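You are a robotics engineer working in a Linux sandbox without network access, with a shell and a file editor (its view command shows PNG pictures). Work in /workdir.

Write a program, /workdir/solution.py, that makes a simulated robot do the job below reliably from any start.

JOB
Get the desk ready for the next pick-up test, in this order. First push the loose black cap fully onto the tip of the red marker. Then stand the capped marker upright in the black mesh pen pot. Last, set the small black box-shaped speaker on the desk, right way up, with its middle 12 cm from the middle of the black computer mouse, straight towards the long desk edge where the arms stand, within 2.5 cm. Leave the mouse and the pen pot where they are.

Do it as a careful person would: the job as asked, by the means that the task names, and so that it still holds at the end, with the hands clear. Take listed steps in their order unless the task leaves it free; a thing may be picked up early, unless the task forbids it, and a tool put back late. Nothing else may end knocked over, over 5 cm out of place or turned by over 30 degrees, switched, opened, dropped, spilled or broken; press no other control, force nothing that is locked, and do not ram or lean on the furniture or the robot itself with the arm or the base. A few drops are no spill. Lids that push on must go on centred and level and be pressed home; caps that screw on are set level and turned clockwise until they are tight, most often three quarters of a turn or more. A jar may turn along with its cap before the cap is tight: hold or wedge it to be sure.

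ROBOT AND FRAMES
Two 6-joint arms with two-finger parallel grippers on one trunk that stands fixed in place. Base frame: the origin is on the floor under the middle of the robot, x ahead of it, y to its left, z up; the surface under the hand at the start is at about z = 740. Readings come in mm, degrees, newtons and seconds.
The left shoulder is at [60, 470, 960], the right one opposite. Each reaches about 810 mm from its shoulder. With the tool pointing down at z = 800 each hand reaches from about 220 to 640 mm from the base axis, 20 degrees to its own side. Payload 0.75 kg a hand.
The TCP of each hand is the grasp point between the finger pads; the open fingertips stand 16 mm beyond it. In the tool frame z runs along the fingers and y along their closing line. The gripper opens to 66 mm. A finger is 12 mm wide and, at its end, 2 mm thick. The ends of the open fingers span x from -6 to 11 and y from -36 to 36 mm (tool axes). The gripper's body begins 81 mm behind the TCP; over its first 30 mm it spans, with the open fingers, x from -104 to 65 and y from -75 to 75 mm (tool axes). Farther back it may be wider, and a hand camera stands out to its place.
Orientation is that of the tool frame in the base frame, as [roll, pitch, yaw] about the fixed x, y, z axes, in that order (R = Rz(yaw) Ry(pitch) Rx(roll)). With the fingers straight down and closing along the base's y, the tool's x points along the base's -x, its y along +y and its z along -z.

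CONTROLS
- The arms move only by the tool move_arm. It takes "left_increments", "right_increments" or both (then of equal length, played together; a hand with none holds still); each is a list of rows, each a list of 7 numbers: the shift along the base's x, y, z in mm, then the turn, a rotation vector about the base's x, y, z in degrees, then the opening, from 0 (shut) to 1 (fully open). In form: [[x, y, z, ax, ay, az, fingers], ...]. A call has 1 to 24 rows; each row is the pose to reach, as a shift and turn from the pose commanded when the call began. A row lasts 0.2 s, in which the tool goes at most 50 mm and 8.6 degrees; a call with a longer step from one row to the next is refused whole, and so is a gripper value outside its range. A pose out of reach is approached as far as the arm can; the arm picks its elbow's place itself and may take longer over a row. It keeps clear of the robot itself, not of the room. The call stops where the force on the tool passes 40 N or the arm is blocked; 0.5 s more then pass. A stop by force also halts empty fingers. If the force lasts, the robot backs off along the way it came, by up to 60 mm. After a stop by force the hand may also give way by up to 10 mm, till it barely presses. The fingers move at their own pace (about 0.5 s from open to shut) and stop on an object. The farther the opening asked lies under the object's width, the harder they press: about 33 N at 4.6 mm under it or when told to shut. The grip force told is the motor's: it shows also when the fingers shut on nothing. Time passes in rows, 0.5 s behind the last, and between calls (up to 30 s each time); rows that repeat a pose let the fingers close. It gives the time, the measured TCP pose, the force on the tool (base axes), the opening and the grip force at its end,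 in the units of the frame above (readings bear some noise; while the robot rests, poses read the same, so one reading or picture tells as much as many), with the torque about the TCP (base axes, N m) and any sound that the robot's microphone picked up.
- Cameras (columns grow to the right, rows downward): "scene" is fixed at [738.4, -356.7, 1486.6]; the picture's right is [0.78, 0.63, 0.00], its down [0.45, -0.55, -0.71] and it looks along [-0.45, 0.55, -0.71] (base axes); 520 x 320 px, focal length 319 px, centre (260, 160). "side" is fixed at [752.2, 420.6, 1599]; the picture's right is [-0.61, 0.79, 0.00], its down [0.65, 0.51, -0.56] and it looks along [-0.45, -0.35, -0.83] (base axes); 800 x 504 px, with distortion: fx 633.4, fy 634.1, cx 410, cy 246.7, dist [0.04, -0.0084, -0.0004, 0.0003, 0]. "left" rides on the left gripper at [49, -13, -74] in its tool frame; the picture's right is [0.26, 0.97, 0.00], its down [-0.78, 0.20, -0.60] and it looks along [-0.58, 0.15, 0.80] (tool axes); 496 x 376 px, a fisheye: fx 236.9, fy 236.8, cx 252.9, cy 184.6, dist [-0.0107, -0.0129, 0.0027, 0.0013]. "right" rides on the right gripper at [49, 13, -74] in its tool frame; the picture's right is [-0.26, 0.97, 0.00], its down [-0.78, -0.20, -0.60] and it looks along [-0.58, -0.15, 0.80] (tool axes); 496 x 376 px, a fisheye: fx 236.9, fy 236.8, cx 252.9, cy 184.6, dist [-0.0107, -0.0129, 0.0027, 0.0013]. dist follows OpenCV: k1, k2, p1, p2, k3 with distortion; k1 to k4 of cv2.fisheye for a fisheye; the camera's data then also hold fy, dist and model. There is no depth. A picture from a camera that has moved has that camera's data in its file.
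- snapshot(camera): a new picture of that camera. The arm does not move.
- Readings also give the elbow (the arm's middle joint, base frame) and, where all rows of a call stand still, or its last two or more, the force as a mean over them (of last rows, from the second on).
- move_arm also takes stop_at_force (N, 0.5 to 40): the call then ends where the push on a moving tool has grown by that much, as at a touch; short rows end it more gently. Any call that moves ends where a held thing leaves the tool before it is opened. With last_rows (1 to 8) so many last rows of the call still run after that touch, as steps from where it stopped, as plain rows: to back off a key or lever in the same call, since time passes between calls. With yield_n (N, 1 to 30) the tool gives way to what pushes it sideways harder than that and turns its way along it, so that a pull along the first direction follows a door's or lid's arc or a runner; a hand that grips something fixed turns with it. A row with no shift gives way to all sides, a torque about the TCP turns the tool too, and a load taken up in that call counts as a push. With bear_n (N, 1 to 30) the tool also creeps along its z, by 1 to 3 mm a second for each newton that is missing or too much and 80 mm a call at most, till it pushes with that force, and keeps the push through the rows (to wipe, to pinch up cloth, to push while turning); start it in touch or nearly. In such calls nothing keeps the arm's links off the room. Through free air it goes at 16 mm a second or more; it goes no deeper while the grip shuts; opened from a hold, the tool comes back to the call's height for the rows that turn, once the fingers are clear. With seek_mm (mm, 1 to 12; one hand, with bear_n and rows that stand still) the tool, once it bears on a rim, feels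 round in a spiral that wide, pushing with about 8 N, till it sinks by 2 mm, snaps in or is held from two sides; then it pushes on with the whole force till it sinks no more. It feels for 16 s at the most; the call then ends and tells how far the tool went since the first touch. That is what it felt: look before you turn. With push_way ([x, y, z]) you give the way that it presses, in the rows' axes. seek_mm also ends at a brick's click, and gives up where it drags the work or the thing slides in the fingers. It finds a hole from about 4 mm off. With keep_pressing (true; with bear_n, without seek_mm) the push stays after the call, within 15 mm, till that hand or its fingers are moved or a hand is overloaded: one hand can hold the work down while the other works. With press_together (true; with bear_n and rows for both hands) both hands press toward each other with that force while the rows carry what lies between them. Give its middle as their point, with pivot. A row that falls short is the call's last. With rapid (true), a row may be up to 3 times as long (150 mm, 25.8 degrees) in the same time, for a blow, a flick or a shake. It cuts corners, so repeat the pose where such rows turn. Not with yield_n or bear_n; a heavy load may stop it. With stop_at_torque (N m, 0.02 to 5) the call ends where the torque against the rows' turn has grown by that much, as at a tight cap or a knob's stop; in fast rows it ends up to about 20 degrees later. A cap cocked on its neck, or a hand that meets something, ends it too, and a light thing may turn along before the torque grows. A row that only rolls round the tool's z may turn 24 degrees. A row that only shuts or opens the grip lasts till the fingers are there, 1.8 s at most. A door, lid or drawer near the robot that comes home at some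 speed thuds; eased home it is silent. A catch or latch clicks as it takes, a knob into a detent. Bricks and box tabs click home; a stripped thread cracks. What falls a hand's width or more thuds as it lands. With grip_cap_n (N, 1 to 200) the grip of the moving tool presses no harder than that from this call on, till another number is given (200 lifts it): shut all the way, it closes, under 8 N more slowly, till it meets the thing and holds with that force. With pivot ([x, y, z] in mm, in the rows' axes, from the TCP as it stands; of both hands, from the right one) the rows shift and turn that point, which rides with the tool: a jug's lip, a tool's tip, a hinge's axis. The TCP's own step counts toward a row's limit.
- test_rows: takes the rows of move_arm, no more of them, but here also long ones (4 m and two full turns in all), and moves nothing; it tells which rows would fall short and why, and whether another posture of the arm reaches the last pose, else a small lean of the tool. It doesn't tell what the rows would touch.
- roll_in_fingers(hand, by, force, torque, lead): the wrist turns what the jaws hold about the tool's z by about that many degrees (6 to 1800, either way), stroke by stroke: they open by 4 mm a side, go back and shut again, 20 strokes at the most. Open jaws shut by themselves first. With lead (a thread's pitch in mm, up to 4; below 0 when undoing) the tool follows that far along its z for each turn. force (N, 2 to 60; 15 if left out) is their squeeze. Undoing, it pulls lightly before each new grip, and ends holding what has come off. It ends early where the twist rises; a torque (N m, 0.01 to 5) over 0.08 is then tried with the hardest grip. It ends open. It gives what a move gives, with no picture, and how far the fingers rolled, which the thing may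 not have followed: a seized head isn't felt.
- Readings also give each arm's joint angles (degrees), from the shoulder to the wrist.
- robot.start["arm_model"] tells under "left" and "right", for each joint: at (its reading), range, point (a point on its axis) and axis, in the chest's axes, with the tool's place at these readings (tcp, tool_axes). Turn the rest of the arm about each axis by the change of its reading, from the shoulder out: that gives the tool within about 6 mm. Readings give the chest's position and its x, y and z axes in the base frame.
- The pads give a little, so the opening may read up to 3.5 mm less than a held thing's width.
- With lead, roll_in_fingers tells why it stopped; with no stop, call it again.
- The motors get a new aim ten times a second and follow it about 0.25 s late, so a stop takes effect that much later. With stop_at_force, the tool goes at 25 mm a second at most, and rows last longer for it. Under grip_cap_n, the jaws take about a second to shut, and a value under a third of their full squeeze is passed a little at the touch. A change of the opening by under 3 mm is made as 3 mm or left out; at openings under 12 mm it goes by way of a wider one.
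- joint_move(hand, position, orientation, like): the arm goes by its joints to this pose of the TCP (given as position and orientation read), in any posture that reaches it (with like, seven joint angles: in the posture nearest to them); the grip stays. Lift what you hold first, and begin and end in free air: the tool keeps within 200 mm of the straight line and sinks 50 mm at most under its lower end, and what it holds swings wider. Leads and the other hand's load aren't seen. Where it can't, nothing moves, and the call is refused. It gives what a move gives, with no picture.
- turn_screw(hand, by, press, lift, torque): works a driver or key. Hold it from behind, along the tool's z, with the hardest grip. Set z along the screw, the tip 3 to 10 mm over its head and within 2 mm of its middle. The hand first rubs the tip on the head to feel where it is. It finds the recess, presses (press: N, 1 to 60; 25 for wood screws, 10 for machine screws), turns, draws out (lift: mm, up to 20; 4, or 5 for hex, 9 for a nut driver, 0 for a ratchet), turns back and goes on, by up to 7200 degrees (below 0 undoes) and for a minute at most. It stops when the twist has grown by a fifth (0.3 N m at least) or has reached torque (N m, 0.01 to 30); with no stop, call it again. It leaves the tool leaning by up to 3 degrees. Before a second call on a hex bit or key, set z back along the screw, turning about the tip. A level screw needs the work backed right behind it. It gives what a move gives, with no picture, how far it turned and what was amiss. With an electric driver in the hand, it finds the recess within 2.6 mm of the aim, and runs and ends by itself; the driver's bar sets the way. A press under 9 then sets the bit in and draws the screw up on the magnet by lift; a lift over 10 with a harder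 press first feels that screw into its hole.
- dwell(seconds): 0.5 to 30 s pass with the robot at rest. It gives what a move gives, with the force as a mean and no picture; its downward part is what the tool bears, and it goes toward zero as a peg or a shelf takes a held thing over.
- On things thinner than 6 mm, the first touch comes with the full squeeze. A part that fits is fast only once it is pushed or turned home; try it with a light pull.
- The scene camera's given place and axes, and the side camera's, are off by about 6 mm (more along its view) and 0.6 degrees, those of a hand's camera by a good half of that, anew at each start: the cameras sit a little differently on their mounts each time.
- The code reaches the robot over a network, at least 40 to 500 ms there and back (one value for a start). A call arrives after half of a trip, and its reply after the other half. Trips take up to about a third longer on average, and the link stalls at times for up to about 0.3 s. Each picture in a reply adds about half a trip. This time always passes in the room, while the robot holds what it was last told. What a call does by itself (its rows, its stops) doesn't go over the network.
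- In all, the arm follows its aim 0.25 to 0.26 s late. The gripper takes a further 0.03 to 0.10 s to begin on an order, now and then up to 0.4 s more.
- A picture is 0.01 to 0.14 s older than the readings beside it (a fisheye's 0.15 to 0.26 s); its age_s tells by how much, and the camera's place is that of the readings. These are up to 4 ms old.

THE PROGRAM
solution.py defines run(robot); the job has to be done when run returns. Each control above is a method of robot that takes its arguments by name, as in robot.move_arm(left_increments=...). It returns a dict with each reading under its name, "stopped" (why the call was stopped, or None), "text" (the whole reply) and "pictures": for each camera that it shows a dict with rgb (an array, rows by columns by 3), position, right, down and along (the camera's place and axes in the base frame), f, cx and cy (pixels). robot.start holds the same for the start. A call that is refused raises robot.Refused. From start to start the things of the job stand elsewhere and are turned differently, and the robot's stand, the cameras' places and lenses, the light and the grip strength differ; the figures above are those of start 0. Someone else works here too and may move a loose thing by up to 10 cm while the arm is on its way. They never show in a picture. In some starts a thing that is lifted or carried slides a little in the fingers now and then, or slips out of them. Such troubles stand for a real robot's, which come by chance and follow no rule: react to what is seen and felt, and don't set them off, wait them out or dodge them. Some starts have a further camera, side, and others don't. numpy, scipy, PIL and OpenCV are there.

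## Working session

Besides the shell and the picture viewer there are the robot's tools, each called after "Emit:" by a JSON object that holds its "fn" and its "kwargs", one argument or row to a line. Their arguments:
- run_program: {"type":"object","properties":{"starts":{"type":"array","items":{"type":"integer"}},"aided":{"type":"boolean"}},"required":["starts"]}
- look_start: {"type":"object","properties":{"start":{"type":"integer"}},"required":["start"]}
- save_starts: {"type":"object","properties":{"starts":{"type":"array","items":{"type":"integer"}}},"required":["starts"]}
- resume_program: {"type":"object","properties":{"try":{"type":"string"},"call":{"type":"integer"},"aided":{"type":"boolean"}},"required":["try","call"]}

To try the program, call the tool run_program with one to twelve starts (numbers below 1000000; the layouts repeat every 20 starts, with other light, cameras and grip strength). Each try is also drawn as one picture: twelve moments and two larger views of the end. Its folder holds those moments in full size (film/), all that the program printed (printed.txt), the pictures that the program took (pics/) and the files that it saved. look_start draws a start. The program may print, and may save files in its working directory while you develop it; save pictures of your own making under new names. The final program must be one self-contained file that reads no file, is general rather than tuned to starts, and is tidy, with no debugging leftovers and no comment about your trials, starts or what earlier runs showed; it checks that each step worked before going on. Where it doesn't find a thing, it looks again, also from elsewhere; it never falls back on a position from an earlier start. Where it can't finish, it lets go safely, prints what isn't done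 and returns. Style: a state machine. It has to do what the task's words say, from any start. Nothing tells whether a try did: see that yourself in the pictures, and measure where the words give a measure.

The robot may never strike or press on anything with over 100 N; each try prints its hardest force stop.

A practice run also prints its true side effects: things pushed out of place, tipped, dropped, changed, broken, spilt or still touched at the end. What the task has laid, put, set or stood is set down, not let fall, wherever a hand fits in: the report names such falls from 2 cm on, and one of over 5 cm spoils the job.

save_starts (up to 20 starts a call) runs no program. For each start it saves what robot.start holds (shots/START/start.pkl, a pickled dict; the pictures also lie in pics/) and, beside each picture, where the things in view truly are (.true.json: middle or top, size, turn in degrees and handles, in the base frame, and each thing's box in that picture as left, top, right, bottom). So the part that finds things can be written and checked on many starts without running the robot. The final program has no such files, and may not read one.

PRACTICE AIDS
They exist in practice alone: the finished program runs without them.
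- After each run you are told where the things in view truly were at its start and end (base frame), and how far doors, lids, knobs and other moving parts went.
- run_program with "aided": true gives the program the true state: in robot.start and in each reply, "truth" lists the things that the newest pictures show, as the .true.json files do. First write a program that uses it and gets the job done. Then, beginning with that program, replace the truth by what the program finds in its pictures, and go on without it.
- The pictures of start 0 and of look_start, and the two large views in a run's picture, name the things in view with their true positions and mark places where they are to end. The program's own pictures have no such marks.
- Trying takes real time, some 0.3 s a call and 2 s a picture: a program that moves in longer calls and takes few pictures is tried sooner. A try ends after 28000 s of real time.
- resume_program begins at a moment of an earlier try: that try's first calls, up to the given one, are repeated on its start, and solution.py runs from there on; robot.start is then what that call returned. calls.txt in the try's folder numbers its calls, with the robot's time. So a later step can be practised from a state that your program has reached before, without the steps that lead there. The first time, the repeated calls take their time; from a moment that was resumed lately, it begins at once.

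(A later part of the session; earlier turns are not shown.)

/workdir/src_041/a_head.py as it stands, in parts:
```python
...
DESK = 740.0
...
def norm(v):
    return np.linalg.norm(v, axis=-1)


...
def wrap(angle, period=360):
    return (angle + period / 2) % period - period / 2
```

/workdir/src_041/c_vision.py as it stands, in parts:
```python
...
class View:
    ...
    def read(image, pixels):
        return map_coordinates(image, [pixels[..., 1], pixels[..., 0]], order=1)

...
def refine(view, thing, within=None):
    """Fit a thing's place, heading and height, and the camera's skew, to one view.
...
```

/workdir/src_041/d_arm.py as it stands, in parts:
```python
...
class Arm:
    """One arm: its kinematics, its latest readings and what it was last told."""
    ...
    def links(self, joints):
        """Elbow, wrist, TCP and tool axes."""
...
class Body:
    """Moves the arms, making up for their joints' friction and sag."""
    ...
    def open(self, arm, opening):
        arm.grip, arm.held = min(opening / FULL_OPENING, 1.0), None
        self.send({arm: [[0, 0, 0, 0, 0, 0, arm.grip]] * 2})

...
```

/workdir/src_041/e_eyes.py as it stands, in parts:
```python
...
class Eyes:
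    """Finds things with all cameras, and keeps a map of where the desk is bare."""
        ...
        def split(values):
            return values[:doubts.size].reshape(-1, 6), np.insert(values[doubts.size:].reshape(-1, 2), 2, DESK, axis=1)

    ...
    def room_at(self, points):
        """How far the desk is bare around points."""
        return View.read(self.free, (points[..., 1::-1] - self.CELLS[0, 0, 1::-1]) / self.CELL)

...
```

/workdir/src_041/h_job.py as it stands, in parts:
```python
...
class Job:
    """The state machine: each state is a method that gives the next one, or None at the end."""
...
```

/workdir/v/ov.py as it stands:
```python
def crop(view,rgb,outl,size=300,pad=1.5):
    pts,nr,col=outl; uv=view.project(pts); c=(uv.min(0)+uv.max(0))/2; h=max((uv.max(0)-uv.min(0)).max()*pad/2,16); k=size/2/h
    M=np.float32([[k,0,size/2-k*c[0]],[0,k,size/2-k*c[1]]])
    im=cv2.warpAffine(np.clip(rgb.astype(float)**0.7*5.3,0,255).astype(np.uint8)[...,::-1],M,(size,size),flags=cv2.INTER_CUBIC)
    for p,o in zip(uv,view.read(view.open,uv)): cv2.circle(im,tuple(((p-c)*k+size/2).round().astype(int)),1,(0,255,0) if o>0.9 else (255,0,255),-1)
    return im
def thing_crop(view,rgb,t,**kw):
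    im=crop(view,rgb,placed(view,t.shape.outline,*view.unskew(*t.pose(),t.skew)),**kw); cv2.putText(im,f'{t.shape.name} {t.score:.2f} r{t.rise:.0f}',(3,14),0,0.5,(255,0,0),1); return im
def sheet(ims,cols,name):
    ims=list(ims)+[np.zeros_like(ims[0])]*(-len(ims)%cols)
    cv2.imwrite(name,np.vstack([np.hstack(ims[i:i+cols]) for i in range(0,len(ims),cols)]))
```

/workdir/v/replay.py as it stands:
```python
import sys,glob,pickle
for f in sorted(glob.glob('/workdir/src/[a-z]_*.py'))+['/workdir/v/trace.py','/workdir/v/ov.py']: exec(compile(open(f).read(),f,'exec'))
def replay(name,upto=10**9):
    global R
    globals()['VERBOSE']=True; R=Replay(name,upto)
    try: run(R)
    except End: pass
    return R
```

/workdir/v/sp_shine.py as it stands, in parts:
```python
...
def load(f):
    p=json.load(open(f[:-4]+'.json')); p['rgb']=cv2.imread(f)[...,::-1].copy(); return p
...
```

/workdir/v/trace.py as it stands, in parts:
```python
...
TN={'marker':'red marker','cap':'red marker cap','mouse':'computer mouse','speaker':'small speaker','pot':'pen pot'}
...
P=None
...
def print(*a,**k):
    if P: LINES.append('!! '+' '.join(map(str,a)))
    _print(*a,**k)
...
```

View /workdir/v/a.png

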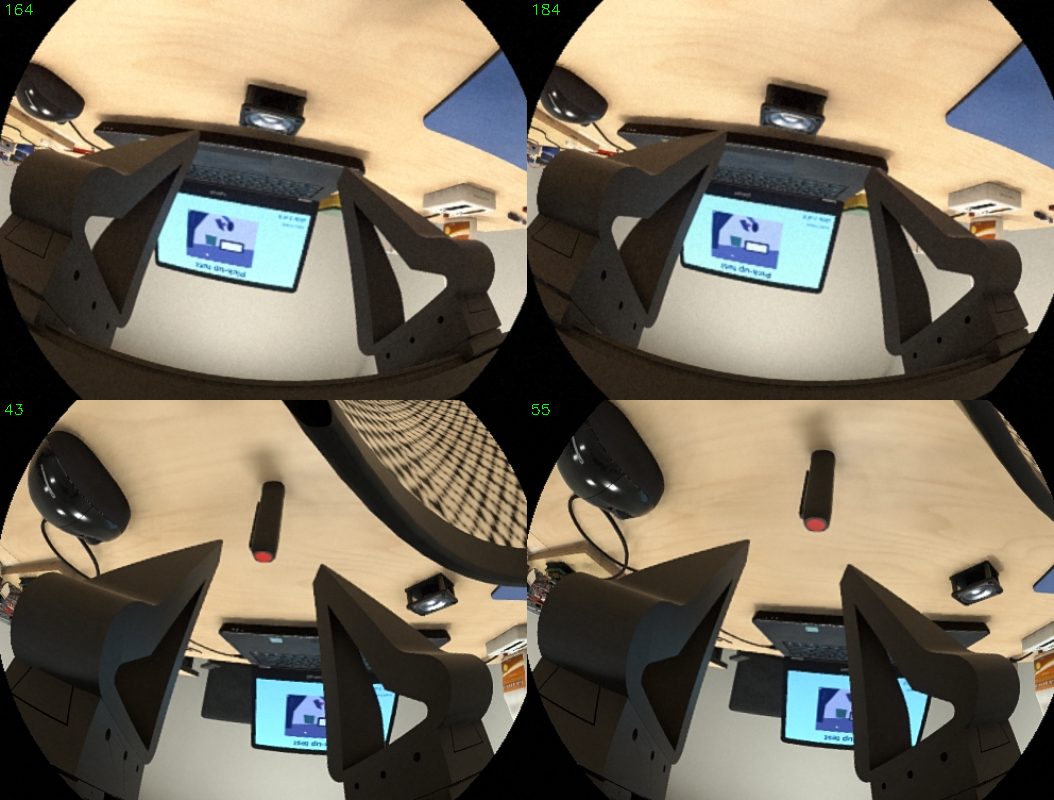

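```bash
cd /workdir && cat > v/stat1.py <<'E'
exec(open('v/replay.py').read())
import re
# sightings by error and score
rows=[]
for f in glob.glob('runs/0[34]*/trace.txt'):
    if f.split('/')[1][:3] not in ('033','034','035','041'): continue
    for l in open(f):
        if ' seen ' in l:
            for n,s,e in re.findall(r'(\w\w\w) (\d\.\d\d) e(\d+)(?: |$)',l): rows.append((n,float(s),int(e),f.split('/')[1],l[:12]))
for n in 'mou pot spe mar cap'.split():
    t=np.array([s for k,s,e,*_ in rows if k==n and e<18]); print(n,len(t),'true low',(t<0.42).sum(),'false near',[(s,e,r[-8:],c) for k,s,e,r,c in rows if k==n and 25<e<145 and not(n=='mar' and 45<e<62)][:25])
E
python3 v/stat1.py | cut -c1-900
cat > v/stat2.py <<'E'
exec(open('v/replay.py').read())
np.set_printoptions(precision=1)
W=[]
for f in sorted(glob.glob('runs/0[34]*/log.pkl')):
    r=f.split('/')[1]
    if r[:3] not in ('031','032','033','034','035','041'): continue
    L=pickle.load(open(f,'rb'))
    if 'arm_model' not in L[0][2]: continue
    st=L[0][2]
    for h in('left','right'):
        a=Arm(h,st); best=(1e9,)
        for i,(n,k,x) in enumerate(L):
            if n=='move_arm':
                if r=='041_start60' and i>90: break
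                a.read(x); e,w,p,ax=a.links(a.joints); pts=np.vstack([np.linspace(e,w,8),np.linspace(w,p,5)]); d=norm(pts[:,:2]); j=d.argmin()
                if d[j]<best[0]: best=(d[j],i,pts[j].round())
        W.append((round(best[0]),r,h,*best[1:]))
for w in sorted(W,key=lambda w:w[0])[:14]: print(w)
print(a.hand,a.upper,a.fore)
E
python3 v/stat2.py
```

```text
mou 1378 true low 11 false near []
pot 1178 true low 107 false near [(0.35, 32, '_start52', '[158 291s]  ')]
spe 1195 true low 1 false near [(0.49, 29, '_start41', '[281 438s]  ')]
mar 205 true low 1 false near [(0.39, 45, '_start51', '[155 227s]  '), (0.39, 45, '_start51', '[220 329s]  '), (0.34, 80, '_start53', '[157 266s]  '), (0.41, 41, '_start65', '[348 568s]  '), (0.41, 41, '_start65', '[417 679s]  ')]
cap 353 true low 2 false near []
(70, '034_start23', 'right', 106, array([  58.,  -39., 1072.]))
(82, '033_start22', 'right', 104, array([ 50., -66., 990.]))
(87, '033_start23', 'right', 101, array([  50.,  -71., 1067.]))
(89, '034_start25', 'right', 174, array([  89.,   -3., 1122.]))
(129, '035_start54', 'left', 227, array([  94.,   88., 1176.]))
(130, '041_start52', 'left', 102, array([ 128.,   23., 1009.]))
(130, '041_start60', 'left', 76, array([ 126.,   32., 1005.]))
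(161, '033_start22', 'left', 191, array([ 156.,   43., 1104.]))
(178, '034_start28', 'right', 205, array([ 177.,  -26., 1119.]))
(182, '041_start46', 'right', 148, array([173., -58., 991.]))
(186, '041_start40', 'left', 328, array([180.,  46., 981.]))
(207, '041_start61', 'left', 191, array([ 186.,   92., 1114.]))
(209, '035_start41', 'left', 521, array([ 201.,   57., 1030.]))
(210, '035_start52', 'right', 67, array([202., -57., 983.]))
199.8115362034935 305.8268464343835 300.0017833280329
```

```bash
cd /workdir && nproc; free -g | head -2; cat > v/stat3.py <<'E'
exec(open('v/replay.py').read())
name=sys.argv[1]
def say(*x): pass
OUT=[]
_f=Body.follow
def follow(s,arm,path,free=True):
    old=arm.sag.copy(); _f(s,arm,path,free)
    if free: OUT.append(('sag',len(P.log)-1,arm.name,arm.sag.copy(),arm.sag-old,arm.joints.copy(),np.array(arm.force),len(path)))
Body.follow=follow
_s=Eyes.survey
def survey(s,shapes,pictures=None):
    r=_s(s,shapes,pictures)
    for n in('pot','mouse'):
        t=JOBS[0].things.get(n)
        if t: OUT.append(('room',len(P.log)-1,n,float(s.room_at(t.base[None])[0]),n in r,float(norm(t.xy-P.T[TN[n]]['centre'][:2]))))
    return r
Eyes.survey=survey
_c=Eyes.close_look
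def close(s,arm,thing,within):
    seen=refine(s.views[arm.name],thing,within); T=P.T[TN[thing.shape.name]]
    OUT.append(('close',len(P.log)-1,thing.shape.name,seen.score,seen.xy-T['centre'][:2],wrap(seen.heading-T['yaw'],90),seen.base[2]-DESK))
    return _c(s,arm,thing,within)
Eyes.close_look=close
JOBS=[]; _i=Job.__init__
def init(s,r): JOBS.append(s); _i(s,r)
Job.__init__=init
replay(name,int(sys.argv[2]) if len(sys.argv)>2 else 10**9)
pickle.dump(OUT,open(f'/tmp/st_{name}.pkl','wb'))
E
export OMP_NUM_THREADS=1 OPENBLAS_NUM_THREADS=1; time (for s in 40 41 46 52 58 59 61 62 "63 200" 64 65 "60 82"; do echo 041_start$s; done | xargs -P 4 -L1 python3 v/stat3.py 2>&1 | grep -i "diverg\|error")
```

```text
2
               total        used        free      shared  buff/cache   available
Mem:               3           0           3           0           0           3
Still running in the background as job /tmp/bash_jobs.1000/2d121d549b62 (pid 8741).
```

```bash
cd /workdir && cat /tmp/bash_jobs.1000/2d121d549b62/std*; python3 - <<'E'
import pickle,glob,numpy as np
np.set_printoptions(precision=1,suppress=True,linewidth=200)
D={f[-6:-4]:pickle.load(open(f,'rb')) for f in sorted(glob.glob('/tmp/st_041*'))}
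print({k:len(v) for k,v in D.items()})
S=[(k,*o[1:]) for k,v in D.items() for o in v if o[0]=='sag']
sag=np.array([s[3] for s in S]); F=np.array([s[6] for s in S])
print(len(S)); 
for p in (0,0.5,2,50,98,99.5,100): print(p,np.percentile(sag,p,axis=0),np.percentile(F[:,2],p))
for s in S:
    if s[6][2]>14 or abs(s[3][1])>2.2 or abs(s[3][2])>4 or abs(s[3][4])>3: print(s[:3],'sag',s[3],'q',s[5][1:3],'F',s[6])
print('room')
for k,v in D.items():
    for o in v:
        if o[0]=='room' and o[3]>0: print(k,o[1:])
print('close')
for k,v in D.items():
    for o in v:
        if o[0]=='close' and o[3]<0.62 and o[2]!='pot': print(k,o[1:])
E
```

```text
real	15m36.942s
user	29m54.992s
sys	0m2.331s
2
               total        used        free      shared  buff/cache   available
Mem:               3           0           3           0           0           3
{'40': 222, '41': 151, '46': 139, '52': 188, '58': 151, '59': 154, '60': 50, '61': 170, '62': 191, '63': 108, '64': 161, '65': 221}
985
0 [-1.1 -3.8 -6.8 -3.8 -4.3 -4.7] -14.2
0.5 [-0.9 -2.7 -4.3 -3.3 -3.9 -3.9] -11.1
2 [-0.7 -2.1 -3.3 -2.5 -3.5 -3.2] -9.8
50 [ 0.  -0.2 -0.7 -0.4  0.1  0.4] 2.9
98 [0.8 1.  2.3 2.9 1.8 2.8] 6.931999999999994
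99.5 [1.2 1.9 3.8 3.6 2.2 3.5] 10.24800000000023
100 [1.5 4.1 5.4 4.4 3.6 3.8] 32.9
('40', 7, 'right') sag [ 0.2 -1.1  1.  -1.6 -3.1  1.8] q [45.8 66.9] F [ -5.7 -10.1   4.6]
('40', 13, 'right') sag [ 0.1 -1.3  1.1 -1.1 -3.1  1.4] q [58.8 49.8] F [ -8.8 -13.    3.8]
('40', 18, 'right') sag [-0.2 -1.4  1.  -0.6 -3.4  0.8] q [64.5 43.6] F [-2.5 -3.6  3.9]
('40', 19, 'right') sag [-0.  -1.4  1.2 -1.1 -3.2  1.3] q [64.6 43.5] F [-1.  -0.6  3.1]
('40', 20, 'right') sag [ 0.3 -2.   2.6 -1.5 -3.5  1.7] q [67.3 38.5] F [0.4 2.7 4.1]
('40', 21, 'right') sag [ 0.4 -2.   2.3 -0.7 -3.2  1.2] q [67.3 38.8] F [8.  9.5 1.7]
('40', 22, 'right') sag [ 0.4 -2.1  2.4 -0.5 -3.5  1.5] q [67.5 38.4] F [ -9.8 -16.5   2.8]
('40', 23, 'right') sag [ 0.4 -2.   2.  -0.6 -3.2  1.4] q [67.3 38.6] F [ -9.4 -17.8   2.9]
('40', 27, 'right') sag [-0.1 -2.3  2.4 -0.9 -3.4  1.7] q [67.  39.5] F [-2.5 -1.1  1.3]
('41', 25, 'right') sag [ 0.1 -1.9  1.5 -0.5 -3.   0.8] q [50.9 64.5] F [ 1.   1.  -8.8]
('46', 7, 'right') sag [ 0.  -1.3  1.8 -1.4 -3.4  1.7] q [45.1 66.8] F [2.9 5.  4.3]
('46', 12, 'right') sag [ 0.1 -0.6  0.6 -1.4 -3.1  1.5] q [54.2 58.1] F [-2.4 -1.1  4.6]
('46', 17, 'right') sag [ 0.2 -1.2  1.8 -1.7 -3.9  2.2] q [59.9 52.2] F [-10.3 -19.4   4.4]
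('46', 18, 'right') sag [ 0.2 -1.   1.4 -1.7 -3.4  2.1] q [60.6 51.8] F [ -7.5 -12.4   4.2]
('46', 22, 'right') sag [ 0.  -1.   1.7 -1.2 -3.4  1.7] q [61.3 51. ] F [12.2 23.2  2.2]
('46', 24, 'right') sag [ 0.  -2.   1.7 -1.5 -3.4  1.7] q [59.6 51.4] F [3.2 3.9 0.7]
('52', 52, 'right') sag [ 0.2 -1.2  1.6 -2.1 -3.1  2.3] q [37.5 92.1] F [-0.1 -1.  -9.2]
('59', 7, 'right') sag [ 0.  -1.   1.4 -1.8 -3.2  1.8] q [42.3 72.1] F [0.5 1.3 5. ]
('59', 17, 'right') sag [ 0.1 -1.3  1.7 -1.8 -3.4  1.8] q [56.9 59. ] F [1.5 1.2 3.8]
('59', 18, 'right') sag [-0.1 -1.3  1.5 -1.8 -3.4  1.7] q [57.  59.6] F [4.1 6.5 4.1]
('59', 19, 'right') sag [-0.2 -1.3  1.2 -1.4 -3.1  1.4] q [57.  59.5] F [-11.6 -16.    2.9]
('59', 20, 'right') sag [ 0.1 -1.2  1.3 -1.8 -3.2  1.9] q [58.2 57.3] F [0.3 2.6 4. ]
('59', 21, 'right') sag [-0.1 -1.4  1.6 -1.7 -3.5  1.8] q [58.4 57.3] F [-0.2  1.3  4.4]
('59', 22, 'right') sag [-0.1 -1.4  1.1 -1.3 -3.1  1.3] q [58.4 57.9] F [3.5 6.  3.6]
('59', 23, 'right') sag [-0.1 -1.4  1.4 -1.3 -3.4  1.3] q [58.4 56.9] F [-11.9 -18.2   2.7]
('59', 30, 'right') sag [-0.1 -2.2  1.7 -1.4 -3.3  1.8] q [56.4 57.3] F [ 4.5  7.3 -1.5]
('59', 178, 'left') sag [-0.1 -2.2  0.9 -0.3 -2.   0.8] q [59.8 61.6] F [11.9 -2.2 -0.8]
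('59', 190, 'left') sag [-0.2 -2.3  0.8 -0.5 -2.2  1. ] q [56.9 64.4] F [ 1.8  0.  -8.1]
('60', 7, 'right') sag [ 0.  -1.2  1.4 -1.5 -3.2  1.6] q [45.8 66.6] F [-2.8 -6.1  3.5]
('60', 13, 'right') sag [ 0.2 -1.6  1.7 -1.5 -3.6  1.7] q [58.5 50.2] F [-11.5 -15.9   3.8]
('60', 18, 'right') sag [-0.1 -1.5  1.9 -1.2 -3.8  1.3] q [63.5 44.4] F [2.9 4.  4.6]
('60', 19, 'right') sag [-0.  -1.5  2.  -1.  -3.4  1. ] q [63.5 44.7] F [4.5 7.8 2.9]
('60', 20, 'right') sag [-0.  -1.8  2.  -1.1 -3.8  1.3] q [66. 41.] F [ 4.9 10.6  3.2]
('60', 21, 'right') sag [-0.  -2.   2.9 -1.2 -4.2  1.6] q [66.2 39.5] F [-18.9 -26.6   4.5]
('60', 22, 'right') sag [ 0.  -1.8  2.2 -1.1 -3.6  1.4] q [66.  40.6] F [6.4 8.  3.8]
('60', 23, 'right') sag [-0.1 -2.1  3.2 -1.3 -4.3  1.2] q [66.4 39.4] F [-2.2 -3.9  3.4]
('60', 24, 'right') sag [ 0.  -2.   2.7 -1.2 -4.1  1.3] q [66.3 40.1] F [5.7 9.3 3.5]
('60', 28, 'right') sag [-0.  -2.   2.5 -1.2 -3.4  1.5] q [66.1 41.2] F [-11.6 -15.6   2.1]
('60', 30, 'right') sag [ 0.1 -2.6  2.1 -0.9 -3.4  1. ] q [64.3 41.5] F [ 9.5 13.7 -2.2]
('61', 7, 'right') sag [ 0.1 -1.9  2.3 -0.8 -3.8  0.8] q [41.7 68.5] F [ -4.9 -11.4   2.5]
('61', 12, 'right') sag [ 0.  -1.2  1.7 -0.7 -3.4  0.5] q [47.1 68.3] F [ -7.3 -11.7   4.9]
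('61', 13, 'right') sag [ 0.  -1.4  2.  -0.9 -3.5  0.6] q [48.1 67.5] F [ -8.4 -15.1   2.8]
('61', 18, 'right') sag [ 0.2 -1.2  1.9 -1.  -3.6  1.2] q [51.3 65.6] F [-10.2 -15.5   5.5]
('61', 19, 'right') sag [ 0.2 -1.2  1.7 -1.  -3.4  1.2] q [51.3 66. ] F [3.1 4.8 4.7]
('61', 20, 'right') sag [ 0.1 -1.3  2.  -1.  -3.5  1. ] q [52.5 64.6] F [-10.5 -19.    3.2]
('61', 25, 'right') sag [ 0.1 -1.4  1.9 -0.8 -3.3  0.6] q [52.9 64.9] F [-2.4 -4.9 -5.4]
('61', 27, 'right') sag [ 0.1 -2.2  2.1 -0.8 -3.4  0.7] q [51.1 64.5] F [ 0.7  2.4 -9.5]
('62', 12, 'right') sag [-0.  -1.1  1.1 -1.6 -3.   1.5] q [50.3 67.1] F [ -9.9 -16.6   4.6]
('62', 18, 'right') sag [ 0.1 -1.1  1.5 -2.1 -3.6  2.2] q [56.8 60.6] F [-3.4 -3.9  7.1]
('62', 24, 'right') sag [ 0.1 -2.3  1.2 -1.7 -2.9  1.7] q [55.2 61.9] F [ 5.9 10.1 -2.3]
('62', 46, 'left') sag [ 0.   1.1 -0.7  0.1  1.2  0.6] q [48.8 68.9] F [ 10.3 -15.1  15.4]
('62', 47, 'left') sag [ 0.1  1.9 -1.   0.5  1.4  0.3] q [48.8 68.8] F [-10.5  10.1  16.5]
('62', 48, 'left') sag [ 0.2  2.3 -0.6  0.7  1.1 -0.1] q [49.1 68.1] F [-12.4  12.1  20.4]
('62', 49, 'left') sag [ 0.3  2.7 -0.3  0.2  1.2  0.8] q [49.2 68.3] F [  4.4 -11.9  25.1]
('62', 50, 'left') sag [ 0.6  4.1 -0.2  0.2  1.3  1.6] q [50.2 66.5] F [-15.5  11.8  32.9]
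('62', 68, 'left') sag [-0.3 -2.6  3.8  0.1 -3.4  2.1] q [63.1 42.7] F [-21.8  14.2   3.5]
('62', 69, 'left') sag [-0.4 -2.9  5.   0.3 -4.1  2.2] q [63.4 41.1] F [-26.1  16.9   3.8]
('62', 70, 'left') sag [-0.1 -3.8  3.9  0.1 -3.3  1.7] q [63.2 45. ] F [ 20.  -10.6  -2.4]
('62', 71, 'left') sag [-0.3 -3.6  5.4 -0.  -4.   2.3] q [62.  42.4] F [ 7.7 -4.2 -6.4]
('62', 72, 'left') sag [-0.2 -2.6  3.5  0.3 -3.2  1.7] q [61.1 46.3] F [ 29.3 -16.6  -7.3]
('62', 77, 'left') sag [-0.3 -2.   2.8  0.3 -3.2  1.5] q [65.4 40.3] F [-8.2  5.3  4.4]
('62', 78, 'left') sag [-0.3 -2.3  3.2  0.1 -3.6  1.7] q [65.7 40.4] F [-14.3  11.6   5.7]
('62', 79, 'left') sag [-0.3 -1.8  2.   0.6 -3.   1.4] q [67.3 39. ] F [-26.2  18.6   4.2]
('62', 80, 'left') sag [-0.2 -2.   2.4  0.4 -3.3  1.4] q [67.5 38.6] F [-20.   12.9   5.3]
('62', 82, 'left') sag [-0.2 -3.1  4.4  0.1 -3.6  2.3] q [66.1 36.9] F [ 3.7 -2.1  1.9]
('62', 178, 'left') sag [-0.2 -2.8  3.8  0.8 -3.5  1.7] q [30.5 63.4] F [-16.7   6.7  -3.3]
('62', 268, 'left') sag [-0.3  2.6 -4.8  0.7  2.5 -0.2] q [68.9 24.9] F [ 4.2 -6.4  4.2]
('62', 269, 'left') sag [-0.2  2.8 -5.2  0.8  2.8 -0.2] q [68.7 26.7] F [ 3.7 -9.8  4.4]
('62', 308, 'right') sag [ 0.6 -0.9  1.4 -1.3 -3.2  1.1] q [36.1 92.2] F [3.  2.2 5.6]
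('63', 7, 'right') sag [ 0.1 -1.4  1.9 -1.5 -3.2  1.8] q [41.8 73.2] F [ -9.2 -19.7   2.2]
('64', 39, 'left') sag [-0.   1.4 -4.9  1.   2.2 -0.5] q [63.1 37.5] F [ 3.1 -7.6  4.9]
('64', 45, 'left') sag [-0.1  1.8 -6.8  0.9  3.6 -0.6] q [68.4 30.8] F [-11.6  23.6   3.2]
('64', 46, 'left') sag [-0.1  0.8 -4.1  0.9  2.2 -0.6] q [69.5 26.9] F [-16.   30.4   2.9]
('64', 47, 'left') sag [-0.1  0.8 -4.6  0.7  2.4 -0.4] q [69.4 28. ] F [ 2.2 -8.4  3.3]
('64', 48, 'left') sag [-0.1  0.8 -4.2  0.6  2.2 -0. ] q [69.5 27.3] F [-3.7  6.3  4. ]
('65', 313, 'left') sag [-0.3 -1.7  2.1  0.2 -3.1  0.9] q [24.4 72.7] F [-5.6  1.5  2. ]
('65', 321, 'left') sag [-0.6 -1.3  1.5  0.2 -3.1  0.5] q [25.2 88.2] F [-13.3   9.2  -1.3]
room
40 (5, 'mouse', 1.9205446243286133, True, 5.2510445731063236)
40 (11, 'mouse', 1.9205446243286133, True, 5.2510445731063236)
40 (44, 'mouse', 1.1424751281738281, True, 7.356731204270852)
40 (178, 'pot', 14.141345977783203, True, 6.381156553859997)
40 (223, 'pot', 23.361553192138672, True, 4.775612155850277)
40 (282, 'pot', 19.10696029663086, True, 8.051792281404644)
40 (342, 'pot', 14.020801544189453, True, 6.408188154092588)
40 (409, 'pot', 18.8848934173584, True, 13.538040312612988)
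41 (5, 'mouse', 2.410763740539551, True, 5.593084809210357)
41 (11, 'mouse', 2.9165456295013428, True, 5.593084809210357)
41 (16, 'mouse', 1.8753923177719116, True, 6.363362602498027)
41 (29, 'mouse', 1.5603022575378418, True, 6.761800148404642)
41 (36, 'mouse', 1.5603022575378418, True, 6.761800148404642)
41 (50, 'mouse', 1.5603022575378418, True, 6.761800148404642)
41 (55, 'mouse', 1.5603022575378418, True, 6.761800148404642)
41 (61, 'mouse', 1.5603022575378418, True, 6.761800148404642)
41 (66, 'mouse', 4.7406325340271, True, 2.444360041452804)
41 (71, 'mouse', 4.7406325340271, True, 2.444360041452804)
41 (88, 'mouse', 0.04063718765974045, True, 6.132612638519349)
41 (94, 'mouse', 0.04063718765974045, True, 6.132612638519349)
41 (99, 'mouse', 0.04063718765974045, True, 6.132612638519349)
41 (104, 'mouse', 8.396967887878418, False, 4.295838408060602)
41 (114, 'mouse', 10.450019836425781, False, 6.198330220699469)
46 (197, 'pot', 30.527603149414062, True, 5.428120611409718)
46 (267, 'pot', 30.73834228515625, True, 3.649800593580804)
58 (5, 'mouse', 7.6961846351623535, True, 7.384309959788492)
58 (10, 'mouse', 12.759947776794434, True, 7.384309959788492)
58 (15, 'mouse', 9.488033294677734, True, 13.111287439962332)
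58 (28, 'mouse', 5.8326029777526855, True, 11.107417118961193)
58 (36, 'mouse', 5.8326029777526855, True, 11.107417118961193)
58 (53, 'mouse', 9.370747566223145, True, 11.107417118961193)
58 (58, 'mouse', 9.370747566223145, True, 11.107417118961193)
58 (64, 'mouse', 9.370747566223145, True, 11.107417118961193)
58 (69, 'mouse', 5.706319332122803, True, 6.079816101739201)
58 (74, 'mouse', 5.706319332122803, True, 6.079816101739201)
58 (79, 'mouse', 13.515909194946289, True, 9.425159035195719)
58 (91, 'mouse', 10.575214385986328, True, 7.411730560742605)
58 (96, 'mouse', 10.575214385986328, True, 7.411730560742605)
58 (101, 'mouse', 15.264524459838867, True, 7.411730560742605)
58 (106, 'mouse', 9.629125595092773, False, 0.7924223445053843)
58 (222, 'pot', 24.069408416748047, True, 7.518664635833726)
58 (291, 'pot', 11.572932243347168, True, 1.6339305093573482)
61 (5, 'mouse', 4.212972164154053, True, 3.2503850592400076)
61 (11, 'mouse', 5.763574123382568, True, 3.2503850592400076)
61 (17, 'mouse', 3.6432297229766846, True, 5.028719172696395)
61 (31, 'mouse', 1.8369638919830322, True, 5.227285268950206)
61 (38, 'mouse', 1.8369638919830322, True, 5.227285268950206)
61 (56, 'mouse', 1.8369638919830322, True, 5.227285268950206)
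61 (61, 'mouse', 1.8369638919830322, True, 5.227285268950206)
61 (67, 'mouse', 1.8369638919830322, True, 5.227285268950206)
61 (72, 'mouse', 5.854378700256348, True, 0.14577799173681336)
61 (77, 'mouse', 5.854378700256348, True, 0.14577799173681336)
61 (82, 'mouse', 4.303340911865234, True, 8.70715721435901)
61 (94, 'mouse', 2.069166421890259, True, 4.635180983132605)
61 (101, 'mouse', 2.069166421890259, True, 4.635180983132605)
61 (106, 'mouse', 2.069166421890259, True, 4.635180983132605)
61 (111, 'mouse', 9.641963958740234, True, 5.462944069680761)
62 (39, 'pot', 26.5772705078125, True, 70.3793780471863)
62 (44, 'pot', 31.143354415893555, False, 64.98296754043518)
62 (56, 'pot', 31.745359420776367, False, 70.3324688117224)
62 (61, 'pot', 31.745359420776367, True, 70.3324688117224)
62 (214, 'pot', 27.55763053894043, True, 6.7005914002850195)
62 (292, 'pot', 26.216712951660156, True, 3.9859291562496337)
62 (292, 'mouse', 5.395028114318848, True, 5.061333419332647)
62 (356, 'pot', 23.739145278930664, True, 3.842993679594998)
63 (155, 'pot', 17.20180892944336, True, 5.290122566565213)
63 (175, 'pot', 25.026681900024414, True, 6.103142381283336)
63 (195, 'pot', 19.989004135131836, True, 6.201059826695138)
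64 (43, 'mouse', 0.4365398585796356, True, 5.779724239476968)
65 (348, 'pot', 17.84731101989746, True, 7.988298921728579)
65 (417, 'pot', 16.781166076660156, True, 8.478247778016229)
close
52 (16, 'marker', 0.0, array([60.7, 26.3]), np.float64(-1.8559889216004422), np.float64(0.0))
63 (165, 'speaker', 0.3565861060685596, array([ 3.7, -7.1]), np.float64(1.6635636342534212), np.float64(-3.351405777499167))
63 (185, 'speaker', 0.3329505900425526, array([ 3.7, -8. ]), np.float64(4.0338400698907435), np.float64(-3.1333492114914634))
```

```bash
cd /workdir && sed -n 1,400p src/b_shapes.py | grep -v "^$" | sed -n 1,175p
```

```text
# ---------------------------------------------------------------- shapes
# An outline is what an eye sees of a shape's rim: points, outward normals and the colour inside.
BLACK, RED = 0, 1
MARKER_LENGTH, CAP_LENGTH, CAP_DEPTH = 126.0, 50.0, 38.0
POT_RADIUS, POT_HEIGHT = 40.0, 98.0
def ring(radius, count=24):
    angles = np.linspace(0, 2 * np.pi, count, endpoint=False)
    return radius * np.stack([np.cos(angles), np.sin(angles)], -1)
def disc_x(x, radius):
    return np.insert(ring(radius), 0, x, axis=1)
def disc_z(z, radius):
    return np.insert(ring(radius, 36), 2, z, axis=1)
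def hull_outline(corners, eye, count, colour=BLACK):
    """Outline of a convex body."""
    middle = corners.mean(0)
    axes = frame(middle - eye, [0.31, 0.83, 0.47])
    seen = (corners - eye) @ axes
    flat = 100 * seen[:, 1:] / seen[:, :1]
    order = cv2.convexHull(flat.astype(np.float32), returnPoints=False)[:, 0]
    order = np.append(order, order[0])
    lengths = np.append(0, np.cumsum(norm(np.diff(flat[order], axis=0))))
    along = (np.arange(count) + 0.5) * lengths[-1] / count
    side = np.searchsorted(lengths, along) - 1
    tangents = corners[order[side + 1]] - corners[order[side]]
    points = corners[order[side]] + tangents * ((along - lengths[side]) / np.diff(lengths)[side])[:, None]
    normals = unit(np.cross(tangents, points - eye))
    return points, normals * np.sign(dot(normals, points - middle))[:, None], np.full(count, colour)
def joined(*outlines):
    return tuple(np.concatenate(part) for part in zip(*outlines))
def only(outline, keep):
    return tuple(part[keep(outline[0])] for part in outline)
def marker_outline(eye):
    """The red parts of the marker; its tip is at the origin and points along x."""
    across = unit(np.cross(X, eye))
    facing = np.cross(across, X)
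    back = np.r_[3:37:3, 41:57:3, 91:121:3].astype(float)
    radius = np.interp(back, [0, 9, 10, 19, 37.9, 38, 88, 121], [0.7, 2.0, 2.4, 4.2, 4.7, 6, 6, 4.8])
    parts = [(-back[:, None] * X + side * radius[:, None] * across, np.tile(side * across, (len(back), 1)))
             for side in (-1, 1)]
    angles = np.radians([55, 72, 90, 108, 125])[:, None]
    for x, size, outward in ((0, 0.5, 1), (-58, 6, -1), (-87.5, 6, 1), (-121.5, 4.8, -1)):
        points = x * X + size * (np.cos(angles) * across + np.sin(angles) * facing)
        parts.append((points, np.tile(outward * X, (len(points), 1))))
    points, normals = joined(*parts)
    return points, normals, np.full(len(points), RED)
CAP_CORNERS = np.vstack([disc_x(0, 6.5), disc_x(-47, 6.5), disc_x(-CAP_LENGTH, 4.8)])
def cap_outline(eye):
    """The cap; its mouth is at the origin and opens along x, and its closed end bears a red disc."""
    points, normals, colours = hull_outline(CAP_CORNERS, eye, 56)
    if unit(eye + CAP_LENGTH * X)[0] < -0.3 and norm(eye) < 400:
        colours[points[:, 0] < 0.3 - CAP_LENGTH] = RED
    return points, normals, colours
def capped_outline(eye):
    """The marker with the cap on, in the marker's axes."""
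    points, normals, colours = cap_outline((eye + CAP_DEPTH * X) * [-1, -1, 1])
    cap = points * [-1, -1, 1] - CAP_DEPTH * X, normals * [-1, -1, 1], colours
    return joined(only(marker_outline(eye), lambda p: p[:, 0] < -CAP_DEPTH),
                  only(cap, lambda p: p[:, 0] > 2 - CAP_DEPTH))
def mouse_corners():
    sections = [(-53, 6, 10), (-48, 17, 19), (-38, 26, 29), (-22, 31, 37), (-5, 31, 39), (15, 30, 36),
                (35, 28, 29), (47, 23, 22), (53, 14, 17)]
    arch = [(1, 0.05), (1, 0.35), (0.85, 0.68), (0.5, 0.92), (0.15, 1)]
    return np.array([(x, side * width * a, height * b)
                     for x, width, height in sections for a, b in arch for side in (-1, 1)])
MOUSE_CORNERS = mouse_corners()
def mouse_outline(eye):
    return hull_outline(MOUSE_CORNERS, eye, 60)
def pot_outline(eye):
    return joined(hull_outline(np.vstack([disc_z(0, 39.5), disc_z(4, 39.5)]), eye, 44),
                  hull_outline(disc_z(POT_HEIGHT - 1.5, POT_RADIUS), eye, 36))
def finger_outline(eye):
    """The edges of the fully open fingers, in the tool's axes."""
    edges = [((7.4, 34, 16.8), (15.5, 50, -22), 16, X), ((7.4, 32.7, 16.8), (-2.3, 32.7, 16.8), 5, Z),
             ((-2.3, 32.7, 16.8), (-18.9, 37, -35), 14, -X)]
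    parts = []
    for mirror in ([1, 1, 1], [1, -1, 1]):
        for start, end, count, outward in edges:
            points = np.linspace(start, end, count + 2)[1:-1] * mirror
            normals = unit(np.cross(points[-1] - points[0], points - eye))
            parts.append((points, normals * np.sign(normals @ outward)[:, None], np.full(count, BLACK)))
    return joined(*parts)
@dataclass(frozen=True, eq=False)
class Shape:
    """A thing in one way of resting on the desk."""
    name: str
    outline: object
    size: tuple                 # length along its heading, width, height
    rounding: float             # of its corners, seen from above
    period: float               # it looks the same after this turn; 0 if it is round
    least: float                # score that a sighting needs
    probe: tuple                # a point on it that has the colour below
    colour: int = BLACK
    origin: tuple = (0, 0, 0)   # of its outline, from the desk under its middle
    axes: np.ndarray = field(default_factory=lambda: np.eye(3))
    dome: float = 0             # rounding of its upper edges
    front: np.ndarray = None    # the way that the speaker's cone or the cap's red end faces
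    def pose(self, base, heading):
        rest = about(Z, heading)
        return rest @ self.axes, base + apply(rest, self.origin)
def speaker_shape(size, least, front=None):
    corners = grid([-0.5, 0.5], [-0.5, 0.5], [0, 1]) * np.subtract(size, 1)
    return Shape('speaker', lambda eye: hull_outline(corners, eye, 48), size, 2, 180, least, corners[-1] - 4,
                 front=front)
MARKER = Shape('marker', marker_outline, (126, 12, 12), 6, 360, 0.38, (20, 0, 6), RED, (63, 0, 6))
CAPPED = Shape('marker', capped_outline, (138, 13, 13), 6, 360, 0.38, (-45, 0, 6), RED, (57, 0, 6))
CAP = Shape('cap', cap_outline, (14, 14, 50), 7, 0, 0.42, (0, 0, 20), axes=frame(-Z, Y))
FALLEN_CAP = Shape('cap', cap_outline, (50, 14, 14), 6, 360, 0.5, (0, 0, 6), origin=(25, 0, 6.5), front=-X)
MOUSE = Shape('mouse', mouse_outline, (106, 62, 39), 22, 360, 0.46, (0, 24, 10), dome=22)
SPEAKER = speaker_shape((46, 35, 20), 0.42, Z)
OVERTURNED = speaker_shape((46, 35, 20), 0.42, -Z)
ON_SIDE = speaker_shape((46, 20, 35), 0.5)      # the cone of these two is taken to face along their -y
ON_END = speaker_shape((35, 20, 46), 0.5)
POT = Shape('pot', pot_outline, (80, 80, POT_HEIGHT), 40, 0, 0.27, (0, 0, 3))
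FULL_POT = replace(POT, size=(90, 90, 142), rounding=45)
@dataclass(eq=False)
class Thing:
    """A shape at a place on the desk, with its score and the camera's skew where it was seen."""
    shape: Shape
    base: np.ndarray
    heading: float
    score: float = 1.0
    skew: np.ndarray = field(default_factory=lambda: np.zeros(3))
    @property
    def xy(self):
        return self.base[:2]
    def pose(self):
        return self.shape.pose(self.base, self.heading)
    def near(self, other, distance, angle):
        return (self.shape is other.shape and norm(self.xy - other.xy) < distance
                and abs(wrap(self.heading - other.heading, self.shape.period or 1)) < angle)
    def distance(self, points):
        """From points to the rounded box that holds the thing."""
        size, rounding, dome = np.array(self.shape.size), self.shape.rounding, self.shape.dome
        local = (points - np.append(self.xy, DESK)) @ about(Z, self.heading)
        beside = norm(np.maximum(abs(local[..., :2]) - size[:2] / 2 + rounding, 0)) - rounding + dome
        above = local[..., 2] - size[2] + dome
        within = np.minimum(np.maximum(beside, above), 0)
        return np.hypot(np.maximum(beside, 0), np.maximum(above, 0)) + within - dome
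```

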